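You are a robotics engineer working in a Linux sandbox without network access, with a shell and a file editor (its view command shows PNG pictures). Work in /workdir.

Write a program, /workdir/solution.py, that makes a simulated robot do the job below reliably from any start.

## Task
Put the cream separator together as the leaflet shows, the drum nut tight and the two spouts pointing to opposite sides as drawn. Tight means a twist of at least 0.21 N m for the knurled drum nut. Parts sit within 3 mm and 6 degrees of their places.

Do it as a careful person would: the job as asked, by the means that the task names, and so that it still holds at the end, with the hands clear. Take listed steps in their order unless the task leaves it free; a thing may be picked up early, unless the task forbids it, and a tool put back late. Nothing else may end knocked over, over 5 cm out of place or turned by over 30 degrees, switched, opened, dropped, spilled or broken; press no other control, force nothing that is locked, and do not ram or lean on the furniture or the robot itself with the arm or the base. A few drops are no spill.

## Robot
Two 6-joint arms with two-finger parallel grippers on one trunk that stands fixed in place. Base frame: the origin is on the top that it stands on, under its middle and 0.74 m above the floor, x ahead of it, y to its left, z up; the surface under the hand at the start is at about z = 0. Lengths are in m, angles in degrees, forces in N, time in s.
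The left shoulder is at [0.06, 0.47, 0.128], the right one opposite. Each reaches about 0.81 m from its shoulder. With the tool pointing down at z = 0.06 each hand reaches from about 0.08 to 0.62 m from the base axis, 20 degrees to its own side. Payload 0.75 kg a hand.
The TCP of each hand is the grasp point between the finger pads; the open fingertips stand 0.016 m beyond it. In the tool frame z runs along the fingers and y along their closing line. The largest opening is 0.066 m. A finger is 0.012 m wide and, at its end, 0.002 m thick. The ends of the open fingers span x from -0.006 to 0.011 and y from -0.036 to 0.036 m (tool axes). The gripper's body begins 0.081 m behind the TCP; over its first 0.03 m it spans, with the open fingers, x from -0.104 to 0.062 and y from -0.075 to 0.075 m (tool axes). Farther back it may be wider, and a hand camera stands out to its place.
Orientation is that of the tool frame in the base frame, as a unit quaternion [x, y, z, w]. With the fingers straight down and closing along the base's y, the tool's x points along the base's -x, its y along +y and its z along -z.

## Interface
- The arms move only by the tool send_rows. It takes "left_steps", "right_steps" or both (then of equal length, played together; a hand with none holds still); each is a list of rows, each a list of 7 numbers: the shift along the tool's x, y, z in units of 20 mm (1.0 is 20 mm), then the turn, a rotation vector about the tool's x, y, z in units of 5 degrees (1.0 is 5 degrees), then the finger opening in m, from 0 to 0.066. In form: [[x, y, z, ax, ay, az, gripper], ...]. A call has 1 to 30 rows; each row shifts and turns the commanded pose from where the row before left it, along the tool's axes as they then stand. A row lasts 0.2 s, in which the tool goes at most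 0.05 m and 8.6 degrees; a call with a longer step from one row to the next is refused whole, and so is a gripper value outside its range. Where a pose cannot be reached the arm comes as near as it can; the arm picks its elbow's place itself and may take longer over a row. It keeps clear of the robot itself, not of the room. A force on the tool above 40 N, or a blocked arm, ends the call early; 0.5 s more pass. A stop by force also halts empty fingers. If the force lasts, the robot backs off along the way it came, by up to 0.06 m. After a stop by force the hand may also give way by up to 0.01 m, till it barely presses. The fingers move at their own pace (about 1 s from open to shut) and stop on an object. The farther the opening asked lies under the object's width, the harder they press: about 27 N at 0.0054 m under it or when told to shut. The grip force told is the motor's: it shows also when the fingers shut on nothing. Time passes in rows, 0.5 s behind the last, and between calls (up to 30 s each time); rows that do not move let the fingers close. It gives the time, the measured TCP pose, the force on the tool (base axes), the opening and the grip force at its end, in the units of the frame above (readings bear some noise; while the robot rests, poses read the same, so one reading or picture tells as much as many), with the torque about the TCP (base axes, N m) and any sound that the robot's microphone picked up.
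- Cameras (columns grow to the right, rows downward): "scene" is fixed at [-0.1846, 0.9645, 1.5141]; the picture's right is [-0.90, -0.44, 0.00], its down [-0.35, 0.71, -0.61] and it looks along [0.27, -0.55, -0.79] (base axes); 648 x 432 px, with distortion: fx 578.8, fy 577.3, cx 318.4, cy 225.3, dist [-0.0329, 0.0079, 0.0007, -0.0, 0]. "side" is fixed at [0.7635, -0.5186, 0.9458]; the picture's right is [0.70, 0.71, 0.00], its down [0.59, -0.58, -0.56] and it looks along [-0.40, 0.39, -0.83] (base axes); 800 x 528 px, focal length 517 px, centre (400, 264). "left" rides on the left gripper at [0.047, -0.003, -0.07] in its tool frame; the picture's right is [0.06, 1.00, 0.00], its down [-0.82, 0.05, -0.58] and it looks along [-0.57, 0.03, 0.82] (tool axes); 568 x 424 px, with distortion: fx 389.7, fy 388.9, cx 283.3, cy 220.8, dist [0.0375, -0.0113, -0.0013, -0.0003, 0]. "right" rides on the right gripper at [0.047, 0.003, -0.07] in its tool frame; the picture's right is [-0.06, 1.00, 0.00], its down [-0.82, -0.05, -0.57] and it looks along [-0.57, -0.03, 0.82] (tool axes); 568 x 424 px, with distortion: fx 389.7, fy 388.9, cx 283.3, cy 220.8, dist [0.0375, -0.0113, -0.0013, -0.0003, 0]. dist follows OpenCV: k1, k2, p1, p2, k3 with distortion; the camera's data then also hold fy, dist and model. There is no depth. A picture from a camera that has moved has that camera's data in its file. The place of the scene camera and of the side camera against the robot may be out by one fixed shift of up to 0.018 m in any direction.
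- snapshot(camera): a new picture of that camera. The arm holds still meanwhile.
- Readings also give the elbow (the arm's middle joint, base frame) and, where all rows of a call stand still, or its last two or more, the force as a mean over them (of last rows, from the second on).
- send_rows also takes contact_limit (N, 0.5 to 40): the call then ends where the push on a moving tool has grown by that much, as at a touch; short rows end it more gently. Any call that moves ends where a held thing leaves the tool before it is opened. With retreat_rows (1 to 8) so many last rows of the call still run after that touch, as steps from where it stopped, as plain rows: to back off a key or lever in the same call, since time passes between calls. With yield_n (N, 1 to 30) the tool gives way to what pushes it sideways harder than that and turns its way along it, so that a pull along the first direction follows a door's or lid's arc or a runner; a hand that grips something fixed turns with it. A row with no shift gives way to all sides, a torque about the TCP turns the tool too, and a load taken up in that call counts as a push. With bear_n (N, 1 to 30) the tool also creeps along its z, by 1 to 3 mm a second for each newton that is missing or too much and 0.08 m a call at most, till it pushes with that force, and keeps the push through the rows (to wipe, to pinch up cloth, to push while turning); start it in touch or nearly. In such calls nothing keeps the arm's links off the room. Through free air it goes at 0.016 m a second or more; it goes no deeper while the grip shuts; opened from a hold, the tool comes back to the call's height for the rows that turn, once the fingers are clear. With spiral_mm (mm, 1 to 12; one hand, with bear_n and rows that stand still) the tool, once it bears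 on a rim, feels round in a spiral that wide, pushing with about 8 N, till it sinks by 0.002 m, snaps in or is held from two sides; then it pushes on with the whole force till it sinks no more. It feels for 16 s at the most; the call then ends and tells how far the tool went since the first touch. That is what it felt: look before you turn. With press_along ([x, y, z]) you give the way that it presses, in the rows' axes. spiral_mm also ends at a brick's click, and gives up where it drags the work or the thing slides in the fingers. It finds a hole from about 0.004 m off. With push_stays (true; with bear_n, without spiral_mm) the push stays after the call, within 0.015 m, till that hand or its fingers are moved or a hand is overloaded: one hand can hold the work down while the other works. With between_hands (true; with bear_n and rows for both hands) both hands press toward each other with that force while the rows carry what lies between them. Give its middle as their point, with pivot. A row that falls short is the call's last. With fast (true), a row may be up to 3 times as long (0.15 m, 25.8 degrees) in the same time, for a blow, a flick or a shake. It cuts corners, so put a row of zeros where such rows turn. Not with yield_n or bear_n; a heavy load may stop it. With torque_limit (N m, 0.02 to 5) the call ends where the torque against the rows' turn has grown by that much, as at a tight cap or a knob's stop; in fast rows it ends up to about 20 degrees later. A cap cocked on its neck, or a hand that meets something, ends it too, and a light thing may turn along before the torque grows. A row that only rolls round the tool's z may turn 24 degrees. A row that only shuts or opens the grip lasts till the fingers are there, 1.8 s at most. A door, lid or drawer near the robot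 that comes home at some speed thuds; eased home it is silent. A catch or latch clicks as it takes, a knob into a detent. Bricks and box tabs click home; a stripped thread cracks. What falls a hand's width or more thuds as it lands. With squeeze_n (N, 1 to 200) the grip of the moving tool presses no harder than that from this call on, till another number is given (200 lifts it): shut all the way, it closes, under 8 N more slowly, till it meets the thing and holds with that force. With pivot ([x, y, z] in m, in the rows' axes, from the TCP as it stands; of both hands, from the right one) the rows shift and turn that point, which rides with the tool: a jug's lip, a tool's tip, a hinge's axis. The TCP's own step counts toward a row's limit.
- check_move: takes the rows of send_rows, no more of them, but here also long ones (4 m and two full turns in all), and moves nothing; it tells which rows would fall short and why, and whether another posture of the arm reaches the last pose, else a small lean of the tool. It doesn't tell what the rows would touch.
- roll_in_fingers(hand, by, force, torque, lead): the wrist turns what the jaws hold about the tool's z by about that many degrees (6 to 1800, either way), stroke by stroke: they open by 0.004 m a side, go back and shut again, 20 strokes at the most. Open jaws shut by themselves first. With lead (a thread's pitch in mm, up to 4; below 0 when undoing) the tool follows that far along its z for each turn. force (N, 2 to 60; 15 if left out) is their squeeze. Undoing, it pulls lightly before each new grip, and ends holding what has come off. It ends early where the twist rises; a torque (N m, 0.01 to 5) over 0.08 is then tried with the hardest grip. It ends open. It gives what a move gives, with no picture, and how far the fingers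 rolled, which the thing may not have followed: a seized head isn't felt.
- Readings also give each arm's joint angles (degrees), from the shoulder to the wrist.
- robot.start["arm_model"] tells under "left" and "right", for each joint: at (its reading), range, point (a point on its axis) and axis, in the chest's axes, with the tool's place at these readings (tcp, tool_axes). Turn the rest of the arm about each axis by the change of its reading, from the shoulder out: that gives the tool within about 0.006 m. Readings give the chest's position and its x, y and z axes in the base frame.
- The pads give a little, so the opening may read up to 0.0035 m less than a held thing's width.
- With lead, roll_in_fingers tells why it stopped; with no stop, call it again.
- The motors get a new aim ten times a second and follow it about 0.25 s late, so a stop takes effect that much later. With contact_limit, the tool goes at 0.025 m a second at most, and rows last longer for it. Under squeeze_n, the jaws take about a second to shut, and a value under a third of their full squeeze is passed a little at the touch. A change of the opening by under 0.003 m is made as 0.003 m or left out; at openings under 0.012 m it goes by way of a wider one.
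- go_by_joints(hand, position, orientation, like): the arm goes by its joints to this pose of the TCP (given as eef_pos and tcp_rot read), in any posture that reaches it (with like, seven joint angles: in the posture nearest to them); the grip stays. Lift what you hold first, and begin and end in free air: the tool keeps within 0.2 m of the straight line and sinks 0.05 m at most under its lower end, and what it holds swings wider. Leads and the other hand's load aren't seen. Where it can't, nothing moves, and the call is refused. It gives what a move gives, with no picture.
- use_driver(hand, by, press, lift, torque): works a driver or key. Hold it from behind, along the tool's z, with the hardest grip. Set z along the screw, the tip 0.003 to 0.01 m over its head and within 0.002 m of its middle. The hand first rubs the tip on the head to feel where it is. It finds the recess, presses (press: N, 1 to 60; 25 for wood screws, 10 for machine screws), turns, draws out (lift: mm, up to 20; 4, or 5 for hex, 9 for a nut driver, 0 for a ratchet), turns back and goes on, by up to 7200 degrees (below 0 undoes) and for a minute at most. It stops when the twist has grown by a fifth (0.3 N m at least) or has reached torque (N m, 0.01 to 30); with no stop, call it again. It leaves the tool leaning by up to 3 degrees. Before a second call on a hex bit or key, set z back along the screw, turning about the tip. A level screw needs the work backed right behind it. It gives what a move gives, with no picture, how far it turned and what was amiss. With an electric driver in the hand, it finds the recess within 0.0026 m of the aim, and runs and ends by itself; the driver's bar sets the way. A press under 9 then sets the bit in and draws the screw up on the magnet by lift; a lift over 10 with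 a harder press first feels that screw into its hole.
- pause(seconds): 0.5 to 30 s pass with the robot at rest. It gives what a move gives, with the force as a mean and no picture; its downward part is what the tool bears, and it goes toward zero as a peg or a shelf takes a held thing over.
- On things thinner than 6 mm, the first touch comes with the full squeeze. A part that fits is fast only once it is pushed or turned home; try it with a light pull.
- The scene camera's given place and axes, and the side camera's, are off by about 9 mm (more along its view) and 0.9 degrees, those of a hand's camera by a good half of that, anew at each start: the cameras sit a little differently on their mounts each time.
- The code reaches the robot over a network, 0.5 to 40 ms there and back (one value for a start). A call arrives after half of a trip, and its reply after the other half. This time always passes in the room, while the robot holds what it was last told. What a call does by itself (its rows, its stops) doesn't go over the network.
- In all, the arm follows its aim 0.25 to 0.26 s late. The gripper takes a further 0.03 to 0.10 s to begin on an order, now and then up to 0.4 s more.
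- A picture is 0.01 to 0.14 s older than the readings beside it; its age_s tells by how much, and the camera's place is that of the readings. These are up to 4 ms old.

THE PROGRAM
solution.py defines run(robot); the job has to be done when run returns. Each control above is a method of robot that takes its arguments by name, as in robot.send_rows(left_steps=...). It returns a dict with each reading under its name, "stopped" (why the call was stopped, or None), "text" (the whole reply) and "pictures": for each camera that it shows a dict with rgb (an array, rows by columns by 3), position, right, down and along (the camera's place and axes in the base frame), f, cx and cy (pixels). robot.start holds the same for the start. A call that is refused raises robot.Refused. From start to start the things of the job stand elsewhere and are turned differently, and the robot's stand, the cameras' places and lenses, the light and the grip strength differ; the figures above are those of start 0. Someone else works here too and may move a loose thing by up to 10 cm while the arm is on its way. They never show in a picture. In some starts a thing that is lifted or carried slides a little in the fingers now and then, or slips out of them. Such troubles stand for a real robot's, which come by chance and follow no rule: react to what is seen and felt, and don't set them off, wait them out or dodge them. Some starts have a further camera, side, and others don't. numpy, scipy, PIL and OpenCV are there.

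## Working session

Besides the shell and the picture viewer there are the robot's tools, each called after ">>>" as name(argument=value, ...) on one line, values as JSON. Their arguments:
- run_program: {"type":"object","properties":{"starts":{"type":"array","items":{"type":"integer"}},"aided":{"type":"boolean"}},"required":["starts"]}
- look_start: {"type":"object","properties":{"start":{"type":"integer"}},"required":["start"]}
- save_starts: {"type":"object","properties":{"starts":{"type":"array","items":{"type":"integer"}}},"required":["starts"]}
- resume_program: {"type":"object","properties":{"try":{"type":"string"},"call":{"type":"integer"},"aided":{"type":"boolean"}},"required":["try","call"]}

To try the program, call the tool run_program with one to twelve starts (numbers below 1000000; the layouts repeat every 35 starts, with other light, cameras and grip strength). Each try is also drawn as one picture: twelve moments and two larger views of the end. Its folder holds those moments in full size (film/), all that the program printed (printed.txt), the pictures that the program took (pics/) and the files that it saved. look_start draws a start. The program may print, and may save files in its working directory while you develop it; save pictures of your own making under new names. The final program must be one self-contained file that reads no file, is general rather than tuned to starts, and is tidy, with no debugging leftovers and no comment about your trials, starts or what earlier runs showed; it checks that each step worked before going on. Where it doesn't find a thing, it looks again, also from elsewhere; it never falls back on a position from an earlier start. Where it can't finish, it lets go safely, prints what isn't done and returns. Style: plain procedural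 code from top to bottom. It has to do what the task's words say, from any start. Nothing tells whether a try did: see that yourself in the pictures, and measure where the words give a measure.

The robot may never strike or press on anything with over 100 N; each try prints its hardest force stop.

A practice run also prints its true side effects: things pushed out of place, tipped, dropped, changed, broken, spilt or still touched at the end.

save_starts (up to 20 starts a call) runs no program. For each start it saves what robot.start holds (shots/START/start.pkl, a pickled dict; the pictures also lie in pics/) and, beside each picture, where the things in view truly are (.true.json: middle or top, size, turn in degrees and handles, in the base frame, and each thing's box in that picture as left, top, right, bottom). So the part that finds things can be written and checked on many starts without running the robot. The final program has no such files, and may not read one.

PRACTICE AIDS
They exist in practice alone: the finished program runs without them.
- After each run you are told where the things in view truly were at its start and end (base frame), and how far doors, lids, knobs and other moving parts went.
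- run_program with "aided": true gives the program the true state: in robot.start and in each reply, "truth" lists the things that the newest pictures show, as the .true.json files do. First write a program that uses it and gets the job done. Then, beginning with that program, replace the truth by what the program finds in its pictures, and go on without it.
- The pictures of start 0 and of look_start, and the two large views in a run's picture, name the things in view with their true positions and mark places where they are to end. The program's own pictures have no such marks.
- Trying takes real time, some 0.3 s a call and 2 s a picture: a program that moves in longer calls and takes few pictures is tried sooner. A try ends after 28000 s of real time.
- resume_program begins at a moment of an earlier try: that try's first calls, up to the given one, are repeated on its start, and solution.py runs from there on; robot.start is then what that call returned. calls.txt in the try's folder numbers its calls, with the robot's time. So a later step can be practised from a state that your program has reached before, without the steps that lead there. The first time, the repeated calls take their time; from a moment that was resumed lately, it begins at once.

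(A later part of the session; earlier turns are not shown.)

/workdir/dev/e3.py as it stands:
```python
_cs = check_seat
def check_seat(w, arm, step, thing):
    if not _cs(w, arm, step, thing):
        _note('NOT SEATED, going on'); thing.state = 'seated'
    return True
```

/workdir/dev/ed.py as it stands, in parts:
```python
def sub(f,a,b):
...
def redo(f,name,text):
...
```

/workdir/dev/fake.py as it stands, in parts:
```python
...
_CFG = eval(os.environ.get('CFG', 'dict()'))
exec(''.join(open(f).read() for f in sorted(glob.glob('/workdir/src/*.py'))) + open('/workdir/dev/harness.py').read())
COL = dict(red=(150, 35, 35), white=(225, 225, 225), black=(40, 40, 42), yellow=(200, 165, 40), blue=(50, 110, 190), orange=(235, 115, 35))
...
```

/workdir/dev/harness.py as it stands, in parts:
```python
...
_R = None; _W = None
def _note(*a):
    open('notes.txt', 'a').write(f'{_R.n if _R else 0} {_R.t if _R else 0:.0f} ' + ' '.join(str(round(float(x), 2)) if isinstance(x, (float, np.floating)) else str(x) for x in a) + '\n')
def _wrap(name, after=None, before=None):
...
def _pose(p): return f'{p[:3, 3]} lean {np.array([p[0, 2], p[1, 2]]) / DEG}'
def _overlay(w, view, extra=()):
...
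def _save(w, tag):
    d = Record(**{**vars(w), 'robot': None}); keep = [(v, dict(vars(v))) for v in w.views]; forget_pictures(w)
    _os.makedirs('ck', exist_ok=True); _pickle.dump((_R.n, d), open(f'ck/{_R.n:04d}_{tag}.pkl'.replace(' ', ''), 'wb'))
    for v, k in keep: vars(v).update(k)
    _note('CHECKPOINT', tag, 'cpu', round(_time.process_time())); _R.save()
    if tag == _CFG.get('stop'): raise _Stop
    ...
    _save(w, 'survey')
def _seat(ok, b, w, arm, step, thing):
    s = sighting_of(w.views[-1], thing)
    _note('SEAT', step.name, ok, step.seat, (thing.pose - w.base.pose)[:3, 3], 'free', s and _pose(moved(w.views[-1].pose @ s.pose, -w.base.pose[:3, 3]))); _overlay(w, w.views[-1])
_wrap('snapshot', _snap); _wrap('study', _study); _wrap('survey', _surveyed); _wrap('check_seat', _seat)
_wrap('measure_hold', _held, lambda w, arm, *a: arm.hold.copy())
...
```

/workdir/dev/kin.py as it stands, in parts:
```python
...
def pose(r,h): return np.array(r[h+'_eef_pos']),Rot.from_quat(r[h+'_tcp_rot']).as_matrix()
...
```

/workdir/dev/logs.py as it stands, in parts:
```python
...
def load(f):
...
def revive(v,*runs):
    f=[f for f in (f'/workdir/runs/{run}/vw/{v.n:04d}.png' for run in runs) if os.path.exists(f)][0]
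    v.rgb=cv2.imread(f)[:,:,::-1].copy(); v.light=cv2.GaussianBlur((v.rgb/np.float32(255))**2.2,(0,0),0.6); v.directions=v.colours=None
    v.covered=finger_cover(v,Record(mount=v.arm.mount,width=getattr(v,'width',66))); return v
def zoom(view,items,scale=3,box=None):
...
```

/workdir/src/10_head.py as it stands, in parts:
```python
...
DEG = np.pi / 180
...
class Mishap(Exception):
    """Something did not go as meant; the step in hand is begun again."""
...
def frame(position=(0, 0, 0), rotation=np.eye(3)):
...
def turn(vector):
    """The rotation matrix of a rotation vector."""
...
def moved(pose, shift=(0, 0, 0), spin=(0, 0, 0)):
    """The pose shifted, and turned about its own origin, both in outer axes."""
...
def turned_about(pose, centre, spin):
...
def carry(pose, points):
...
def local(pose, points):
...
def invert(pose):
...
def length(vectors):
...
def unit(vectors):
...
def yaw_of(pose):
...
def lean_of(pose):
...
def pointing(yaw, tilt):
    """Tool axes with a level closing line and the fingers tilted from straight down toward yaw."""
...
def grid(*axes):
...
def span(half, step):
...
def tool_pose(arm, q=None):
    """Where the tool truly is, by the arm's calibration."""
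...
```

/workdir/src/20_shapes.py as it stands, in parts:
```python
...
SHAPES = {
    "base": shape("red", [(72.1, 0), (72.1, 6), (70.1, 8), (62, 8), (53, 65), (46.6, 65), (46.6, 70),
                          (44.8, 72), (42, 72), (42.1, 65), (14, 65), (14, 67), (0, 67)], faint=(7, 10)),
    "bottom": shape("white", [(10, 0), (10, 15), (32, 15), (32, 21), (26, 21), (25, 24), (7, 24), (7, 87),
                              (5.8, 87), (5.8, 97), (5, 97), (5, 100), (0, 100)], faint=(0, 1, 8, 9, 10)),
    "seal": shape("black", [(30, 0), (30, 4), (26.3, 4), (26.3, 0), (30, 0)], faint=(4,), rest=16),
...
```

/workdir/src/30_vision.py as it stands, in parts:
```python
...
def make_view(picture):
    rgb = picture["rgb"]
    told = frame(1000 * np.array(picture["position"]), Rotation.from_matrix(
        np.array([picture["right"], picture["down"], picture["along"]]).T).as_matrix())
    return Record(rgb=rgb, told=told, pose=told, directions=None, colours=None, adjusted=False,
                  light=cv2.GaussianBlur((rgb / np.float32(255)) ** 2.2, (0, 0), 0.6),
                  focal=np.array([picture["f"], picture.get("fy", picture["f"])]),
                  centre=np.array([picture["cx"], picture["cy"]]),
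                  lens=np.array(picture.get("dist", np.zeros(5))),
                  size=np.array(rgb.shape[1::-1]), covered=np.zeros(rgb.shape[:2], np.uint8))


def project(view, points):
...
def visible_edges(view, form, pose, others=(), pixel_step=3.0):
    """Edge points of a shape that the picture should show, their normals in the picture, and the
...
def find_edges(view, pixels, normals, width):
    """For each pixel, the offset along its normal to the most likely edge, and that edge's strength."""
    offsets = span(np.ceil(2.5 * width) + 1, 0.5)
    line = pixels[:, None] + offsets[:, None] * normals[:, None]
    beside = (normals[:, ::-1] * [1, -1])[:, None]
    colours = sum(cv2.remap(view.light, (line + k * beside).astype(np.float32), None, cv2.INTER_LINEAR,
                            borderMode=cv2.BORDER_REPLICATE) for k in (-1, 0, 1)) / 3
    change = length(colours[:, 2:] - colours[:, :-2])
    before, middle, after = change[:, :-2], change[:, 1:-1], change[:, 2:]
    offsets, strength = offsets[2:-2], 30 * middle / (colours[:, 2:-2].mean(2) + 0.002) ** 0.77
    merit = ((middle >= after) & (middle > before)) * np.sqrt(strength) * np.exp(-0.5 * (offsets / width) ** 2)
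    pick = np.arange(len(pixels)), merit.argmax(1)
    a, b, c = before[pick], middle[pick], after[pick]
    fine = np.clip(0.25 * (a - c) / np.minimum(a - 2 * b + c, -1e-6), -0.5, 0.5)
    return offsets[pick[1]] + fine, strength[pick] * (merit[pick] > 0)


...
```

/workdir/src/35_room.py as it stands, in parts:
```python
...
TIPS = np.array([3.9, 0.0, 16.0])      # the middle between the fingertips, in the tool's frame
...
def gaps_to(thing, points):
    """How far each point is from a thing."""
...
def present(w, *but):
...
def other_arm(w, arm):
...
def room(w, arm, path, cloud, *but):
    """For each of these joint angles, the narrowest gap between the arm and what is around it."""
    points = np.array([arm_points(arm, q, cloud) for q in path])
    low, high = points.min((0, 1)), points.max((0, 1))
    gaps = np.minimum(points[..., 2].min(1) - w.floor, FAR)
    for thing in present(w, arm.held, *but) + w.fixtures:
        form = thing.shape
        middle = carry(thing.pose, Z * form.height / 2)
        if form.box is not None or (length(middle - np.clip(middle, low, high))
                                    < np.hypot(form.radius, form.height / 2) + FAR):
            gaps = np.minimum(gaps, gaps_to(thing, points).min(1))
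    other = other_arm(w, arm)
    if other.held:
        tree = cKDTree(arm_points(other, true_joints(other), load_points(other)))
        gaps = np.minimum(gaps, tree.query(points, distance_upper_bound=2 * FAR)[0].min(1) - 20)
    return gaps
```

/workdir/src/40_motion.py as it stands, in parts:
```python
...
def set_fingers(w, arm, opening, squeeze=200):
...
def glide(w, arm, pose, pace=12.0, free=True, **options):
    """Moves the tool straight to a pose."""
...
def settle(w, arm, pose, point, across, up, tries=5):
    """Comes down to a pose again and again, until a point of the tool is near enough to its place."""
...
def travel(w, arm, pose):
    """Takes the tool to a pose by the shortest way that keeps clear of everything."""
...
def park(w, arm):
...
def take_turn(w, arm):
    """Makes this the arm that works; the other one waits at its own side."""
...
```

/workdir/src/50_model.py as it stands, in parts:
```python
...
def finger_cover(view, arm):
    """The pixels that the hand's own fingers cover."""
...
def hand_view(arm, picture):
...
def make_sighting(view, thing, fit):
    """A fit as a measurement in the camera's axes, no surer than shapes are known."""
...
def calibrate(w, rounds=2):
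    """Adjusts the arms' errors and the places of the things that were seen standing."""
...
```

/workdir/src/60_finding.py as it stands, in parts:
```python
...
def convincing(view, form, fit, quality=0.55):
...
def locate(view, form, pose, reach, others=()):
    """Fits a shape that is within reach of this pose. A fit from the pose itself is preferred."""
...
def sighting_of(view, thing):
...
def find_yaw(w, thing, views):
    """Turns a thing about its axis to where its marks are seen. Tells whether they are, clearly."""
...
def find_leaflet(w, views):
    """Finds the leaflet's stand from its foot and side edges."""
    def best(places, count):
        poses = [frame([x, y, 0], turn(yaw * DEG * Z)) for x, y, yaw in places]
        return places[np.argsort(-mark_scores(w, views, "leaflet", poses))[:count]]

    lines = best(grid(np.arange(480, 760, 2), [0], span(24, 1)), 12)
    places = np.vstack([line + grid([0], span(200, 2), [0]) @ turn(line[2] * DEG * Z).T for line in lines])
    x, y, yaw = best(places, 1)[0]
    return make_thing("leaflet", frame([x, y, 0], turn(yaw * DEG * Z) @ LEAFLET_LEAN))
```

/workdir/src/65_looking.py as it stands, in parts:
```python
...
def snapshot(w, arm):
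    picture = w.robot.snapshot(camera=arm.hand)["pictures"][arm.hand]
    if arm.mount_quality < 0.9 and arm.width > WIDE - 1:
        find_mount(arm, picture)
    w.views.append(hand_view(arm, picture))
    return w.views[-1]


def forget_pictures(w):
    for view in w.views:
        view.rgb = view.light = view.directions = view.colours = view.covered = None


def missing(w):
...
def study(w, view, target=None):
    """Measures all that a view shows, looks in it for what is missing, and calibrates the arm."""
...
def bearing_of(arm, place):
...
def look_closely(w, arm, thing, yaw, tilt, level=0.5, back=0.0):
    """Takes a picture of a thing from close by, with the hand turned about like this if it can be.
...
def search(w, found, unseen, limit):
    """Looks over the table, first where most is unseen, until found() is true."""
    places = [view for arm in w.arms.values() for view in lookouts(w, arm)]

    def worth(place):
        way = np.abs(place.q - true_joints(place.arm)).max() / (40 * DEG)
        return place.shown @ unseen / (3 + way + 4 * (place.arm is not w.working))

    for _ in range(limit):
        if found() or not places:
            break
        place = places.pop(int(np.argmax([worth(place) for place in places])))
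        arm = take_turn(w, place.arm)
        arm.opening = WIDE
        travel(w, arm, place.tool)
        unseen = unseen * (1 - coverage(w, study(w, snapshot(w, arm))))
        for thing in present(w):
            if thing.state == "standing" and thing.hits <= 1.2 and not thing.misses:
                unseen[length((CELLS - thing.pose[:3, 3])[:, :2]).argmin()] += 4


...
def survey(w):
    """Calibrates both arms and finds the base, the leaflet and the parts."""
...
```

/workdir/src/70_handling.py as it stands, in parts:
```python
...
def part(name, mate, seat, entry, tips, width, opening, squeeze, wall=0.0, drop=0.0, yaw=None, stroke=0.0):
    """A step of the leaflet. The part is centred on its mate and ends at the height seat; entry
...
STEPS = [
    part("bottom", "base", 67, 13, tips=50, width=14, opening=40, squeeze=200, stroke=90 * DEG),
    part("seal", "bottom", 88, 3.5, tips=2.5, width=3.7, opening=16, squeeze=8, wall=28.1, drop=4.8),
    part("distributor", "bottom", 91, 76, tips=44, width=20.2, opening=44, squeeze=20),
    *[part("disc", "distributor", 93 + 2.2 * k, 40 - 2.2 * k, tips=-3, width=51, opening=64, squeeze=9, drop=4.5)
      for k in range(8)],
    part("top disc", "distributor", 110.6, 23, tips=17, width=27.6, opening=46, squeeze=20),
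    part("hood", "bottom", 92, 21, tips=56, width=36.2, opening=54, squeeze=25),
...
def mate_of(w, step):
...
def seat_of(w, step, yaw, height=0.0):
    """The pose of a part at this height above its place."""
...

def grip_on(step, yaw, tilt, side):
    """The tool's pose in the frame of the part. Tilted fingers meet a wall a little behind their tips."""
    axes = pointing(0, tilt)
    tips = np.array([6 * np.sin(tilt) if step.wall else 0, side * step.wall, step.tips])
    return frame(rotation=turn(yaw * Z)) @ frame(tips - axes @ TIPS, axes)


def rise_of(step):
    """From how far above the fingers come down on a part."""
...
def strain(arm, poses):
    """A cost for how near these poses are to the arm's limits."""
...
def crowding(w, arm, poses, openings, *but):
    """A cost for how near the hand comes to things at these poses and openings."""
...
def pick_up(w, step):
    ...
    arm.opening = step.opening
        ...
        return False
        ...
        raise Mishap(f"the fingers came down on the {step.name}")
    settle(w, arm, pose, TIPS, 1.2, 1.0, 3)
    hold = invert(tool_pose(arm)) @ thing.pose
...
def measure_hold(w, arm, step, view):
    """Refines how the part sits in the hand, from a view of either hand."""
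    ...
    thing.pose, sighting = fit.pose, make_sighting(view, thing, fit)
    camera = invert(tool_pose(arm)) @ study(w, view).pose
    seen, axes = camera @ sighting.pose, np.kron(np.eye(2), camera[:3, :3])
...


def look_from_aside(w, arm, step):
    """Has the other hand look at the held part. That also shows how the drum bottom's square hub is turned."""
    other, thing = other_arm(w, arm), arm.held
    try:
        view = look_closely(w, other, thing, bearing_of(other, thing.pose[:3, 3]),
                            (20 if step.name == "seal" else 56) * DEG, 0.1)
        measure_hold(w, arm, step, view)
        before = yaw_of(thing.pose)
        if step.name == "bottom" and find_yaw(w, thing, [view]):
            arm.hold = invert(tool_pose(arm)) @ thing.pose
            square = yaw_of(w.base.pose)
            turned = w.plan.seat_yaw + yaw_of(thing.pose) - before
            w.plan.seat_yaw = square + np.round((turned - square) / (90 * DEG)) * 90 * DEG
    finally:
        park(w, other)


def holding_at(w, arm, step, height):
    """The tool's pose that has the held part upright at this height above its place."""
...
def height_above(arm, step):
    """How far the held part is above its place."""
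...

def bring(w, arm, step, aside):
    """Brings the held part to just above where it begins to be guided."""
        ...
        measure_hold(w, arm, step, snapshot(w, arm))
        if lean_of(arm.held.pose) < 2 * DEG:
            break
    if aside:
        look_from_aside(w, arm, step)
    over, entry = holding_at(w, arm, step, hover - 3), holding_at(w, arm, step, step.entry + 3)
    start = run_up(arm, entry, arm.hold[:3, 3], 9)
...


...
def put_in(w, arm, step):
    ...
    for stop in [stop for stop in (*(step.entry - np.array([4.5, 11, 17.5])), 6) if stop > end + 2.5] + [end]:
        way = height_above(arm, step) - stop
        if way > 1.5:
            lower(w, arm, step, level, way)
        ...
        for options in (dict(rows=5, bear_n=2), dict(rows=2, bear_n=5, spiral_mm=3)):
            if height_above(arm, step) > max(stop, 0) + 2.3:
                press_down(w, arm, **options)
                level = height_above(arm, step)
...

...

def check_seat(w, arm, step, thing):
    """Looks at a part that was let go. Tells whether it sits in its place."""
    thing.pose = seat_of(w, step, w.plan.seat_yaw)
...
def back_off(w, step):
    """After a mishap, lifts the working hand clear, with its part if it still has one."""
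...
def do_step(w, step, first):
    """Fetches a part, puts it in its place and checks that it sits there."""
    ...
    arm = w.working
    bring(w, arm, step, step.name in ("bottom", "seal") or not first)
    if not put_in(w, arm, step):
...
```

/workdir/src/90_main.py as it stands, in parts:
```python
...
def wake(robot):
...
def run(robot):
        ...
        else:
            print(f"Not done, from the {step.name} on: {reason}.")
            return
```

View /workdir/dev/v/a.jpg

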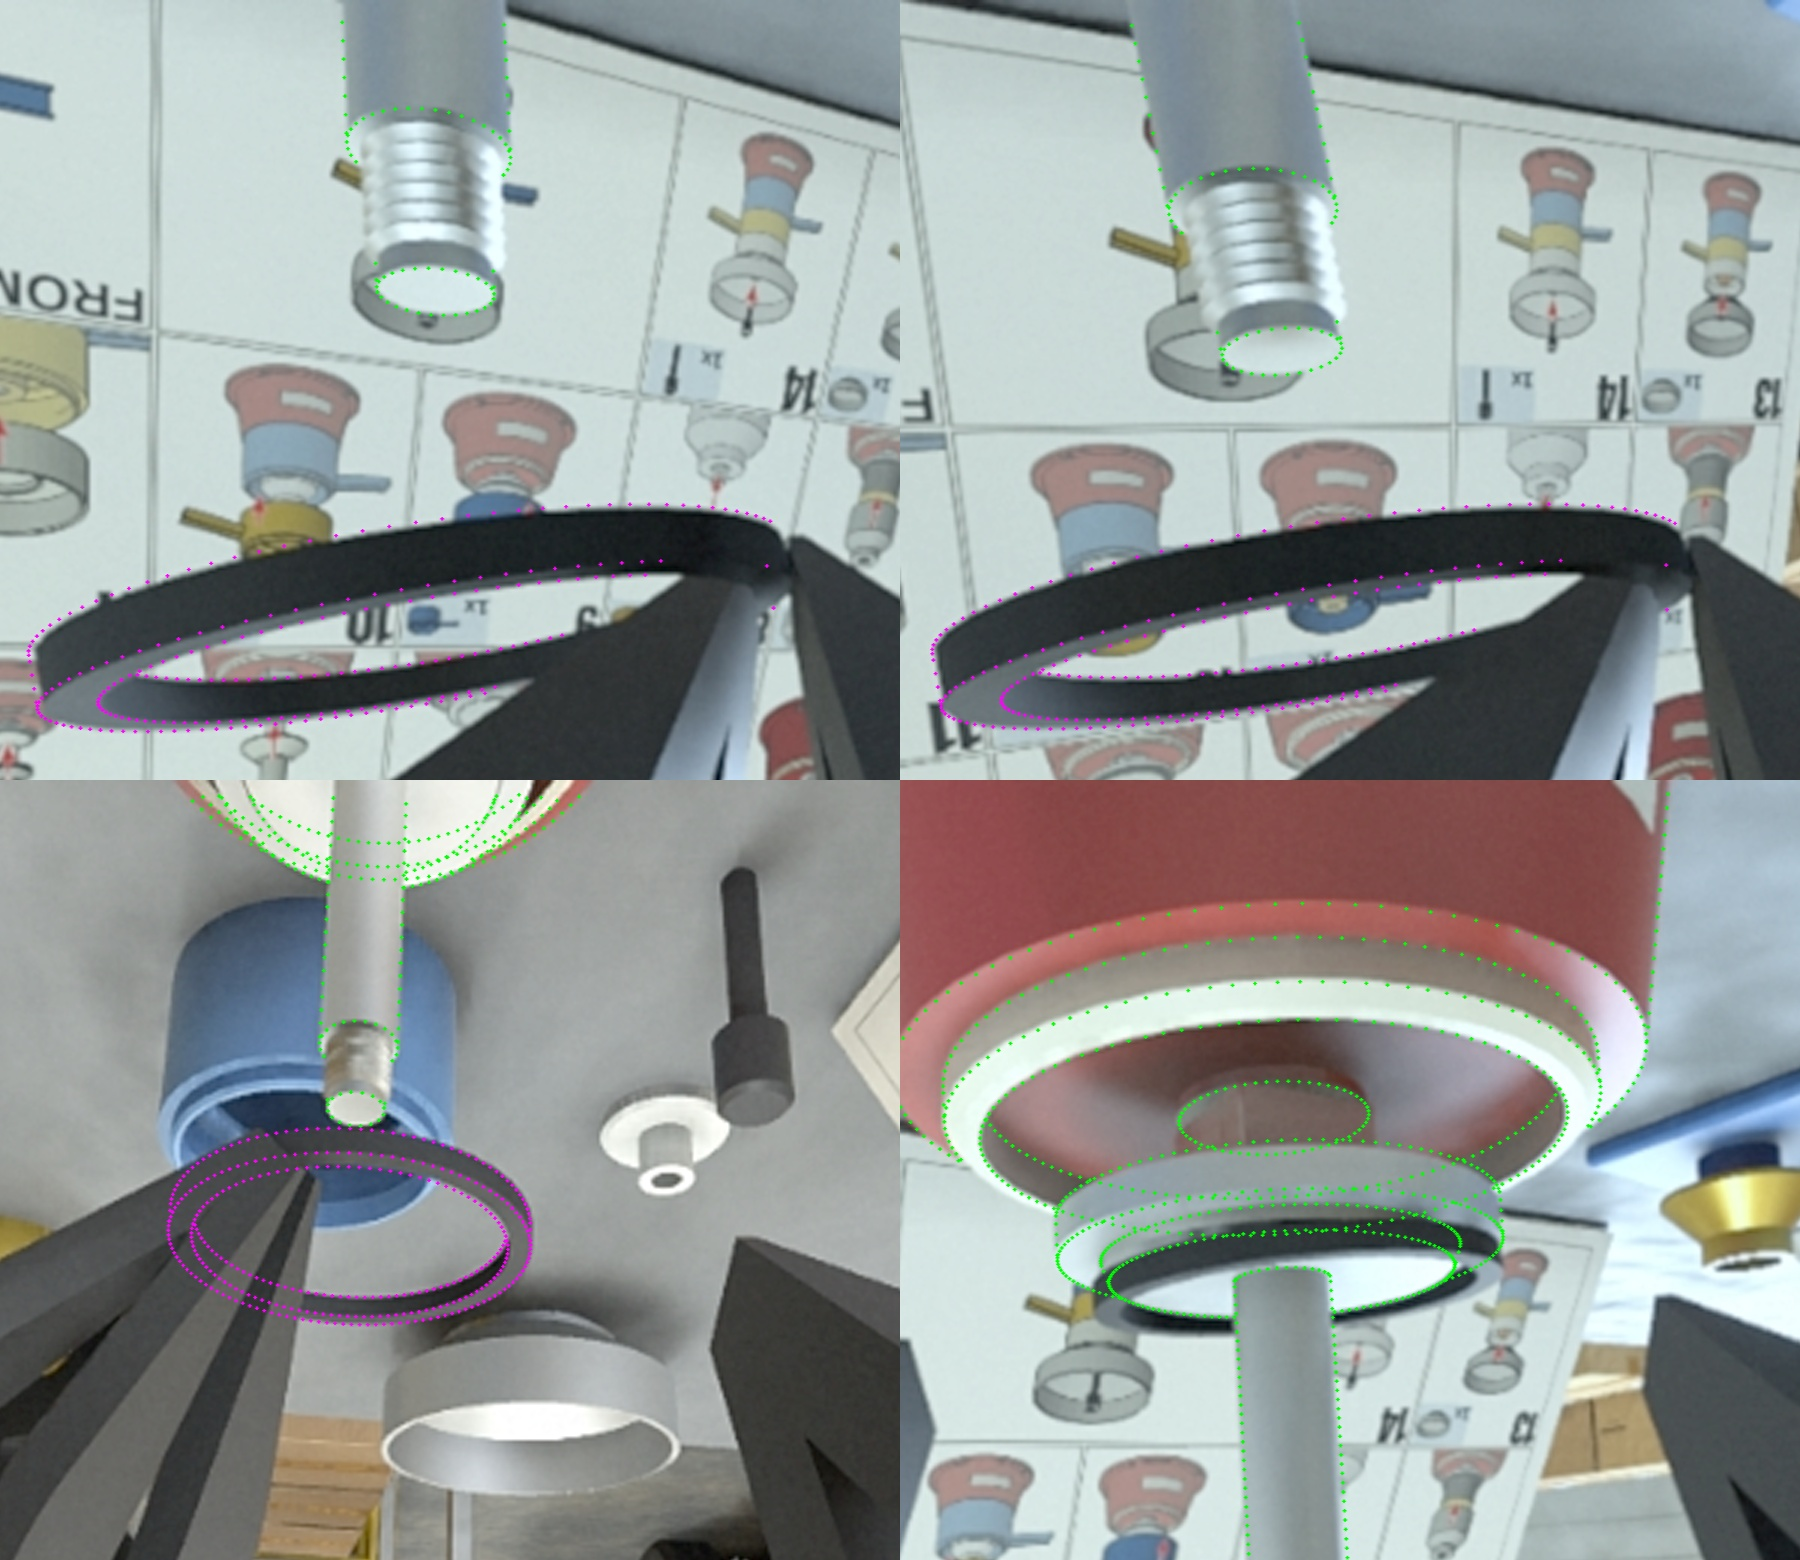

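```bash
cd /workdir/runs/018_start0; python - <<'E'
import cv2,numpy as np
ims=[cv2.rotate(cv2.imread(f'vw/{n:04d}.png'),cv2.ROTATE_180) for n in (179,189,191,196,217,230)]
def z(n,b,s=3):
    im=cv2.imread(f'vw/{n:04d}.png')[b[1]:b[3],b[0]:b[2]]; return cv2.rotate(cv2.resize(im,(852,600),interpolation=cv2.INTER_CUBIC),cv2.ROTATE_180)
cv2.imwrite('../../dev/v/a.jpg',np.vstack([np.hstack(ims[:3]),np.hstack(ims[3:]),np.hstack([z(230,(170,50,397,210)),z(196,(140,40,424,240))])]))
E
ls film; python - <<'E'
import pickle
L=pickle.load(open('/workdir/runs/018_start0/log.pkl','rb'))
for l in L:
    if l['n'] in (183,184): print(l['n'], l['args'], l['r']['text'][-500:].replace('\n',' | '),'\n')
E
```

```text
00_0s.png
01_27s.png
02_52s.png
03_82s.png
04_112s.png
05_142s.png
06_169s.png
07_214s.png
08_274s.png
09_372s.png
10_440s.png
11_530s.png
183 {'left_steps': [[0.0, 0.0, 0.0, 0.0, 0.0, 0.0, 0.0]], 'squeeze_n': 9} ght_eef_pos: [0.3238, -0.4728, 0.2611] | right_tcp_rot: [-0.016, 1.0, -0.024, 0.012] | right_force: [3.1, -0.1, -0.3] | right_mean force: [3.17, 0.57, 0.58] | right_moment: [0.01, -0.11, -0.05] | right_gripper_width: 0.066 | right_grip_force: 0.0 | right_joint angles: [1.5, -18.6, 0.0, 103.1, -2.8, 94.3, -0.7] | right_elbow: [0.0209, -0.471, 0.4311] | left joints allow a turn about the tool's z of: [90.0, -260.0] | chest position: [0.0001, -0.0, 0.128] | chest axes: [[1.0, 0.0, 0.0], [0.0, 1.0, 0.0], [0.0, 0.0, 1.0]] 

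184 {'left_steps': [[-0.313275182, -0.091457778, -0.447733251, -0.035650438, -0.191238409, 0.130619425, 0.0], [-0.418088908, 0.199737826, -0.354221962, -0.103797812, -0.108058834, 0.032680713, 0.0], [-0.200395911, 0.001612846, -0.314880757, 0.002203134, -0.010614975, 0.00572329, 0.0], [-0.200789785, 0.001784942, -0.314745704, 0.002117723, -0.010593273, 0.006319575, 0.0], [-0.135765492, 0.001318157, -0.212359445, 0.001373445, -0.007115893, 0.004595647, 0.0], [-0.03523547, 0.00035982, -0.055038672, 0.000347942, -0.001838405, 0.001234176, 0.0], [0.0, 0.0, 0.0, -0.0, -0.0, -0.0, 0.0]]} 9, -0.025, 0.011] | right_force: [-0.8, -0.4, 0.3] | right_moment: [0.11, -0.17, 0.08] | right_gripper_width: 0.066 | right_grip_force: 0.0 | right_joint angles: [1.5, -18.6, 0.0, 103.1, -2.9, 94.3, -0.7] | right_elbow: [0.0209, -0.471, 0.4311] | left joints allow a turn about the tool's z of: [90.0, -250.0] | chest position: [0.0001, -0.0, 0.128] | chest axes: [[1.0, 0.0, 0.0], [0.0, 1.0, 0.0], [0.0, 0.0, 1.0]] | stopped in row 4 (left hand): the held thing left the tool; the commanded pose is now the measured one 
```

View /workdir/dev/v/a.jpg

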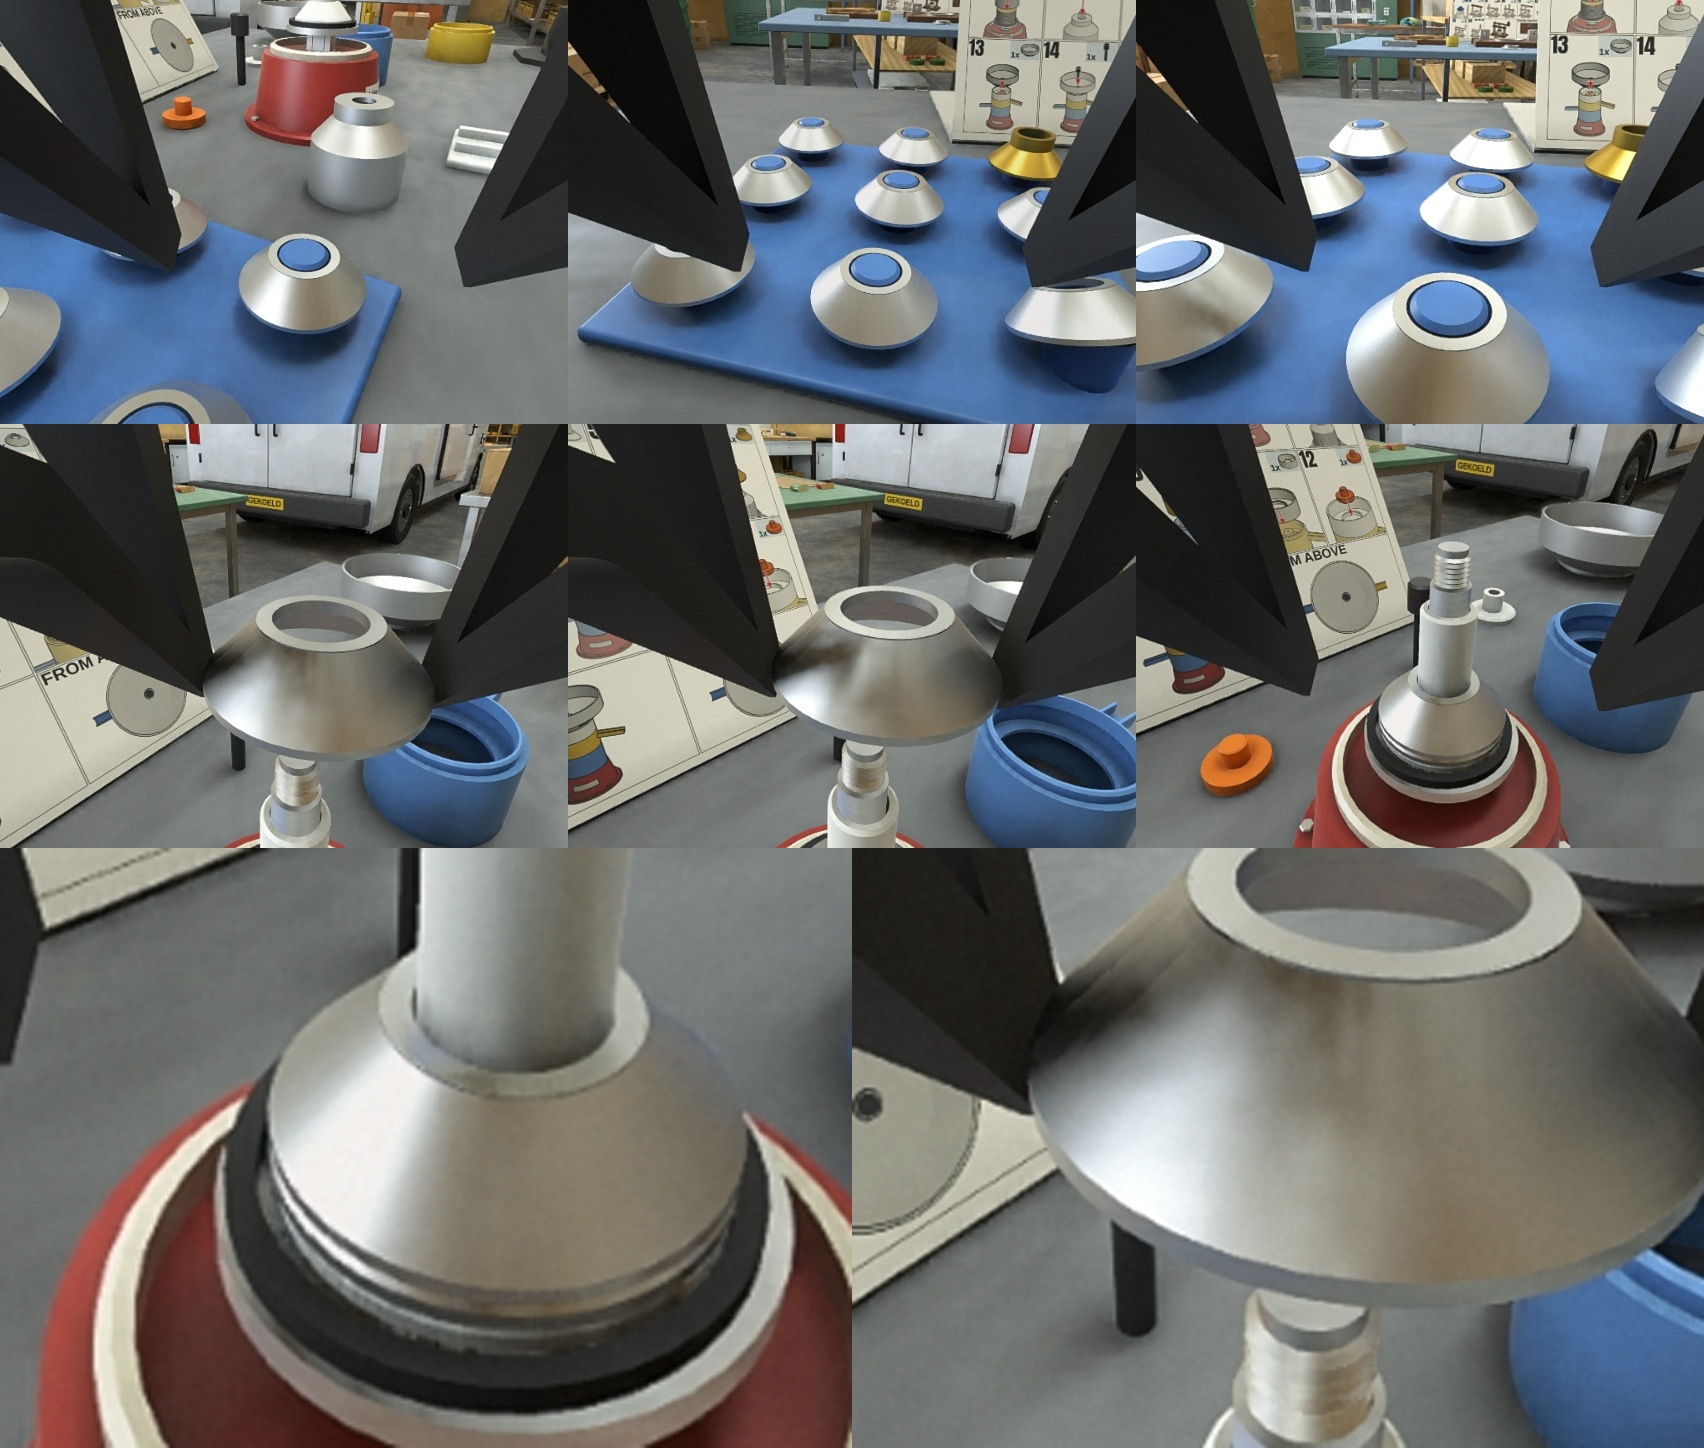

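```bash
cd /workdir; python - <<'E'
import sys; sys.path.insert(0,'dev')
from ed import *
# memory
sub('src/30_vision.py','''    return Record(rgb=rgb, told=told, pose=told, directions=None, colours=None, adjusted=False,
                  light=cv2.GaussianBlur((rgb / np.float32(255)) ** 2.2, (0, 0), 0.6),
''','''    return Record(rgb=rgb, told=told, pose=told, light=None, directions=None, colours=None, adjusted=False,
''')
sub('src/30_vision.py','''    offsets = span(np.ceil(2.5 * width) + 1, 0.5)
''','''    if view.light is None:
        view.light = cv2.GaussianBlur((view.rgb / np.float32(255)) ** 2.2, (0, 0), 0.6)
    offsets = span(np.ceil(2.5 * width) + 1, 0.5)
''')
sub('src/65_looking.py','''    w.views.append(hand_view(arm, picture))
''','''    for view in w.views:
        view.light = view.directions = view.colours = None
    w.views.append(hand_view(arm, picture))
''')
sub('src/60_finding.py','''    lines = best(grid''','''    views = [view for view in views if view.pose[0, 2] > 0]
    lines = best(grid''')
sub('src/35_room.py','''gaps = np.minimum(gaps, gaps_to(thing, points).min(1))''','''gaps = np.minimum(gaps, gaps_to(thing, points).min(1) - 5 * (thing.name == "tap"))''')
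f='src/70_handling.py'
sub(f,'''    *[part("disc", "distributor", 93 + 2.2 * k, 40 - 2.2 * k, tips=-3, width=51, opening=64, squeeze=9, drop=4.5)
      for k in range(8)],
    part("top disc", "distributor", 110.6, 23,''','''    *[part("disc", "distributor", 95.7 + 2.6 * k, 37 - 2.6 * k, tips=-5.5, width=51, opening=64, squeeze=14, drop=9.5)
      for k in range(8)],
    part("top disc", "distributor", 116.5, 16.5,''')
redo(f,'grip_on','''
def grip_on(step, yaw, tilt, side):
    """The tool's pose in the frame of the part. Tilted fingers meet a wall a little behind their
    tips. On the seal the hand leans outward, to clear the drum's stem."""
    axes = turn(-5 * DEG * side * (step.name == "seal") * X) @ pointing(0, tilt)
    tips = np.array([6 * np.sin(tilt) if step.wall else 0, side * step.wall, step.tips])
    return frame(rotation=turn(yaw * Z)) @ frame(tips - axes @ TIPS, axes)
''')
sub(f,'settle(w, arm, pose, TIPS, 1.2, 1.0, 3)','settle(w, arm, pose, TIPS, 1.0, 1.0, 3)')
redo(f,'look_from_aside','''
def look_from_aside(w, arm, step):
    """Has the other hand look at the held part over its mate. That also shows how the drum
    bottom's square hub is turned."""
    other, thing = other_arm(w, arm), arm.held
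    try:
        view = look_closely(w, other, thing, bearing_of(other, thing.pose[:3, 3]), 56 * DEG, 0.1,
                            0 if step.name == "bottom" else 70)
        measure_hold(w, arm, step, view)
        before = yaw_of(thing.pose)
        if step.name == "bottom" and find_yaw(w, thing, [view]):
            arm.hold = invert(tool_pose(arm)) @ thing.pose
            square = yaw_of(w.base.pose)
            turned = w.plan.seat_yaw + yaw_of(thing.pose) - before
            w.plan.seat_yaw = square + np.round((turned - square) / (90 * DEG)) * 90 * DEG
    finally:
        park(w, other)
''')
sub(f,'study(w, view).pose','study(w, view, mate_of(w, step)).pose')
sub(f,'''        if lean_of(arm.held.pose) < 2 * DEG:
            break
    if aside:
        look_from_aside(w, arm, step)
''','''        if step.name == "seal" or lean_of(arm.held.pose) < 2 * DEG:
            break
    if step.name == "seal":
        count_as_fallen(w, arm, step)
    elif aside:
        look_from_aside(w, arm, step)
''')
sub(f,'''def bring(w, arm, step, aside):''','''def count_as_fallen(w, arm, step):
    """The seal hangs aslant in the fingers and is carried so. Takes for its hold the level pose
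    that it will fall into about its lowest point."""
    lowest = carry(arm.hold, step.wall * unit(local(arm.hold, TIPS) * [1, 1, 0]))
    arm.hold = turned_about(arm.hold, lowest, np.cross(arm.hold[:3, 2], w.plan.grip[2, :3]))


def bring(w, arm, step, aside):''')
sub(f,'step.name in ("bottom", "seal") or not first','step.name == "bottom" or not first')
sub(f,'''            if height_above(arm, step) > max(stop, 0) + 2.3:
                press_down''','''            if height_above(arm, step) > max(stop, 0) + leeway:
                press_down''')
sub(f,'''        if height_above(arm, step) > max(stop, 0) + 2.3:
            return False''','''        if height_above(arm, step) > max(stop, 0) + leeway:
            return False''')
sub(f,'''        way = height_above(arm, step) - stop
''','''        way, leeway = height_above(arm, step) - stop, 4.5 if stop == step.drop else 2.3
''')
redo(f,'check_seat','''
def look_at_seat(w, arm, step, thing):
    """Measures a part that was let go on the machine. Tells whether it is seen there."""
    thing.pose = seat_of(w, step, w.plan.seat_yaw)
    view = study(w, look_closely(w, arm, thing, w.plan.place_yaw, min(w.plan.tilt, 20 * DEG)))
    fit = locate(view, thing.shape, thing.pose, 3, present(w, thing))
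    w.measured = arm
    if not convincing(view, thing.shape, fit, 0.45):
        return None
    thing.pose = fit.pose
    return make_sighting(view, thing, fit)


def push_to_middle(w, step, thing):
    """Pushes the seal off the step that it rides on, with the slanted back of a finger."""
    x, y = (thing.pose - seat_of(w, step, 0))[:2, 3]
    options = []
    for arm in w.arms.values():
        for tilt, side, askew in grid((35 * DEG, 42 * DEG, 49 * DEG), (-1, 1), span(30, 15) * DEG):
            axes, yaw = pointing(0, tilt), np.arctan2(y, x) - side * 90 * DEG + askew
            poses = [seat_of(w, step, yaw) @ frame([0, side * radius, height] - axes @ (12.4, -side * 9.3, -2), axes)
                     for radius, height in ((42, 24), (42, 4), (27.5, 4))]
            cost = strain(arm, poses) + (askew / (12 * DEG)) ** 2
            if cost < np.inf:
                options.append((cost + crowding(w, arm, poses[:2], [0], thing), arm, poses))
    cost, arm, (over, beside, inside) = min(options, key=lambda option: option[0], default=(np.inf, None, [0] * 3))
    if cost == np.inf:
        raise Mishap("the seal is out of reach")
    set_fingers(w, take_turn(w, arm), 0, 10)
    travel(w, arm, over)
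    glide(w, arm, beside, 6)
    glide(w, arm, inside, 3, False)
    glide(w, arm, beside, 6, False)
    glide(w, arm, over, 6)


def check_seat(w, step, thing):
    """Looks at a part that was let go. Tells whether it sits in its place."""
    for _ in range(4):
        sighting = look_at_seat(w, w.working, step, thing)
        miss = (thing.pose - seat_of(w, step, 0))[:3, 3]
        if step.name != "seal" or (length(miss[:2]) < 1.1 and lean_of(thing.pose) < 2.5 * DEG) or not sighting:
            break
        push_to_middle(w, step, thing)
    if not sighting or length(miss) > 3.5 or lean_of(thing.pose) > 6 * DEG:
        return False
    thing.pose, thing.state = frame(thing.pose[:3, 3], turn(w.plan.seat_yaw * Z)), "seated"
    w.views[-1].sightings.append(sighting)
    calibrate(w)
    return True
''')
sub(f,'check_seat(w, arm, step, thing):\n        raise','check_seat(w, step, thing):\n        raise')
sub('src/65_looking.py','''        travel(w, arm, place.tool)
        unseen =''','''        try:
            travel(w, arm, place.tool)
        except Mishap:
            continue
        unseen =''')
sub('src/90_main.py','''{reason}.")
            return
''','''{reason}.")
            return
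    park(w, w.working)
''')
sub('dev/harness.py','''def _seat(ok, b, w, arm, step, thing):
    s = sighting_of(w.views[-1], thing)
    _note('SEAT', step.name, ok, step.seat, (thing.pose - w.base.pose)[:3, 3], 'free', s and _pose(moved(w.views[-1].pose @ s.pose, -w.base.pose[:3, 3]))); _overlay(w, w.views[-1])''','''def _seat(s, b, w, arm, step, thing):
    _note('SEAT', step.name, bool(s), step.seat, _pose(moved(thing.pose, -w.base.pose[:3, 3])), 'mate', (mate_of(w, step).pose - w.base.pose)[:2, 3]); _overlay(w, w.views[-1], [(thing.shape, thing.pose, '', (255, 0, 255), thing)])''')
sub('dev/harness.py',"_wrap('check_seat', _seat)","_wrap('look_at_seat', _seat); _wrap('push_to_middle', lambda *a: _note('  pushed'))")
sub('dev/harness.py',"open('notes.txt', 'a').write(f'{_R.n if _R else 0} {_R.t if _R else 0:.0f} '","open('notes.txt', 'a').write(f'{_R.n if _R else 0} {_R.t if _R else 0:.0f} '")
sub('dev/harness.py',"_note('CHECKPOINT', tag, 'cpu', round(_time.process_time()))","_note('CHECKPOINT', tag, 'cpu', round(_time.process_time()), _time.strftime('%H:%M:%S'), 'MB', __import__('resource').getrusage(0).ru_maxrss // 1024)")
open('dev/e3.py','w').write('''_cs = check_seat
def check_seat(w, step, thing):
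    if not _cs(w, step, thing):
        _note('NOT SEATED, going on'); thing.state = 'seated'; thing.pose = seat_of(w, step, w.plan.seat_yaw)
    return True
def experiment(robot):
    w = wake(robot)
    survey(w)
    for step in STEPS[len(w.stack):]:
        for attempt in range(3):
            try:
                do_step(w, step, w.working.held is None)
                break
            except Mishap as mishap:
                back_off(w, step)
                if 'not found' in str(mishap): break
        else:
            if w.working.held or step.name not in ('disc', 'float'): return
    park(w, w.working)
_search = search
def search(w, found, unseen, limit): _search(w, found, unseen, limit if not w.floor == 0 else 6)
''')
E
sed -i 's/v.light=cv2.GaussianBlur((v.rgb\/np.float32(255))\*\*2.2,(0,0),0.6); v.directions/v.light=v.directions/' dev/logs.py
(CFG="dict()" timeout 550 python dev/fake.py 0 > /tmp/f0.txt 2>&1 &  CFG="dict()" timeout 550 python dev/fake.py 25 > /tmp/f25.txt 2>&1; wait); cat /tmp/f0.txt /tmp/f25.txt;  grep -E 'PLAN|SEAT|MISH|push|CHECKPOINT (survey|end)' /tmp/fake0/notes.txt | cut -c1-200
```

```text
put down seal 3.0405742163201372
Not done, from the seal on: the seal is not found.
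calls 416 t 612.6 cpu 95 steps 1
0 closest (5.8, 90)
put down seal 3.1990481293736135
Not done, from the seal on: the seal is not found.
calls 421 t 629.9 cpu 98 steps 1
25 closest (5.6, 94)
54 84 CHECKPOINT survey cpu 25 20:44:26 MB 275
54 84 PLAN bottom [ 163. -176.    0.] ('right', 'tilt', 21, 'pick', 75, 'place', 52, 'cost', 1.9) cpu 0.2
77 125 SEAT bottom True 67 [ 0.22  0.34 66.4 ] lean [0.08 0.08] mate [0. 0.]
77 125 PLAN seal [247.  18.  16.] ('right', 'tilt', 49, 'pick', -7, 'place', 32, 'cost', 12.3) cpu 0.91
93 152 SEAT seal False 88 [ 0.2   0.13 88.  ] lean [0. 0.] mate [0.27 0.16]
93 152 MISHAP the seal does not sit in its place
157 244 MISHAP the seal is not found
222 336 MISHAP the seal is not found
286 425 MISHAP the seal is not found
350 517 MISHAP the seal is not found
415 611 MISHAP the seal is not found
416 613 CHECKPOINT end cpu 95 20:45:37 MB 281
```

```bash
cd /workdir; grep -E '^(7[7-9]|8[0-9]|9[0-3]) ' /tmp/fake0/notes.txt | cut -c1-220; ls /tmp/fake0/ov | sed -n 28,36p | tr '\n' ' '; python - <<'E'
import sys; sys.path.insert(0,'/workdir/dev')
from logs import *
w=load(glob.glob('/tmp/fake0/ck/*entry1.pkl')[0])
ims=[]
for v in w.views[-3:]:
    v.rgb=cv2.imread(f'/tmp/fake0/vw/{v.n:04d}.png')[:,:,::-1].copy(); v.covered=finger_cover(v,Record(mount=v.arm.mount,width=v.width))
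    p=v.pose@v.held[1] if hasattr(v,'held') else [s.thing.pose for s in v.sightings if s.thing.name=='seal'][0]
    ims.append(zoom(v,[(project(v,visible_edges(v,SHAPES['seal'],p)[0]),(255,0,255))],2,(0,0,400,300)))
cv2.imwrite('/workdir/dev/v/a.jpg',np.hstack(ims))
E
```

```text
77 125   view 77 right play [ 0.    0.03 -0.    0.   -0.03  0.  ] base:0.99[ 0.1  0.1 -0.2] tap:0.76 float:0.95 hood:0.99 disc:0.99 top disc:0.83 disc:0.93 missed []
77 125 SEAT bottom True 67 [ 0.22  0.34 66.4 ] lean [0.08 0.08] mate [0. 0.]
77 125 CHECKPOINT done1 cpu 28 20:44:29 MB 275
77 125 PLAN seal [247.  18.  16.] ('right', 'tilt', 49, 'pick', -7, 'place', 32, 'cost', 12.3) cpu 0.91
79 127   view 79 right play [-0.02 -0.    0.01 -0.   -0.03 -0.05] base:0.96[-0.1  0.1  0. ] hood:0.86 disc:0.83 seal:0.93 disc:0.72 bottom:0.93[-0.6 -0.2  0.2] missed []
81 132   view 81 right play [-0.06  0.03  0.07 -0.06 -0.   -0.07] base:0.86[ 1.  -0.4 -0.1] seal:0.69 bottom:0.94[-2.9  0.3 -0.4] missed []
82 133   settle 0 first [-0.21  0.19  0.24] end [-0.21  0.19  0.24] [0.01 0.01 0.03]
83 135   fingers (0, 8) width 2.7 force 0
84 137 CHECKPOINT hold1 cpu 30 20:44:30 MB 275
86 140   view 86 right play [ 0.   -0.01 -0.01 -0.   -0.    0.01] top disc:0.96 disc:0.96 disc:0.91 missed []
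86 140   held right q 0.83 share 0.71 change [ 0.3   1.19 -1.72] [ 1.58 -0.09  1.41] fit-hold [-0.4  -0.77 -0.6 ] lean [-0.17 -0.31] w 2.7
88 146   settle 1 first [0.26 0.47 0.74] end [-0.2   0.49  0.35] [ 0.1  -0.    0.03]
88 146 CHECKPOINT entry1 cpu 35 20:44:36 MB 275
89 147   state lower [6.5 2. ] [-0.44  0.18  4.23] yaw 32.11 lean [0.05 0.01] F [0, 0, 0] M [0, 0, 0] w 2.7
90 149   fingers (9.7,) width 9.7 force 0
93 152   view 93 right play [ 0.01  0.02  0.01  0.01 -0.02 -0.01] base:0.98[ 0.1 -0.  -0.3] tap:0.65 bottom:0.96[-0.1 -0.1  0.3] missed []
93 152 SEAT seal False 88 [ 0.2   0.13 88.  ] lean [0. 0.] mate [0.27 0.16]
93 152 MISHAP the seal does not sit in its place
0077.jpg 0079.jpg 0081.jpg 0086.jpg 0093.jpg 0096.jpg 0098.jpg 0100.jpg 0102.jpg 
```

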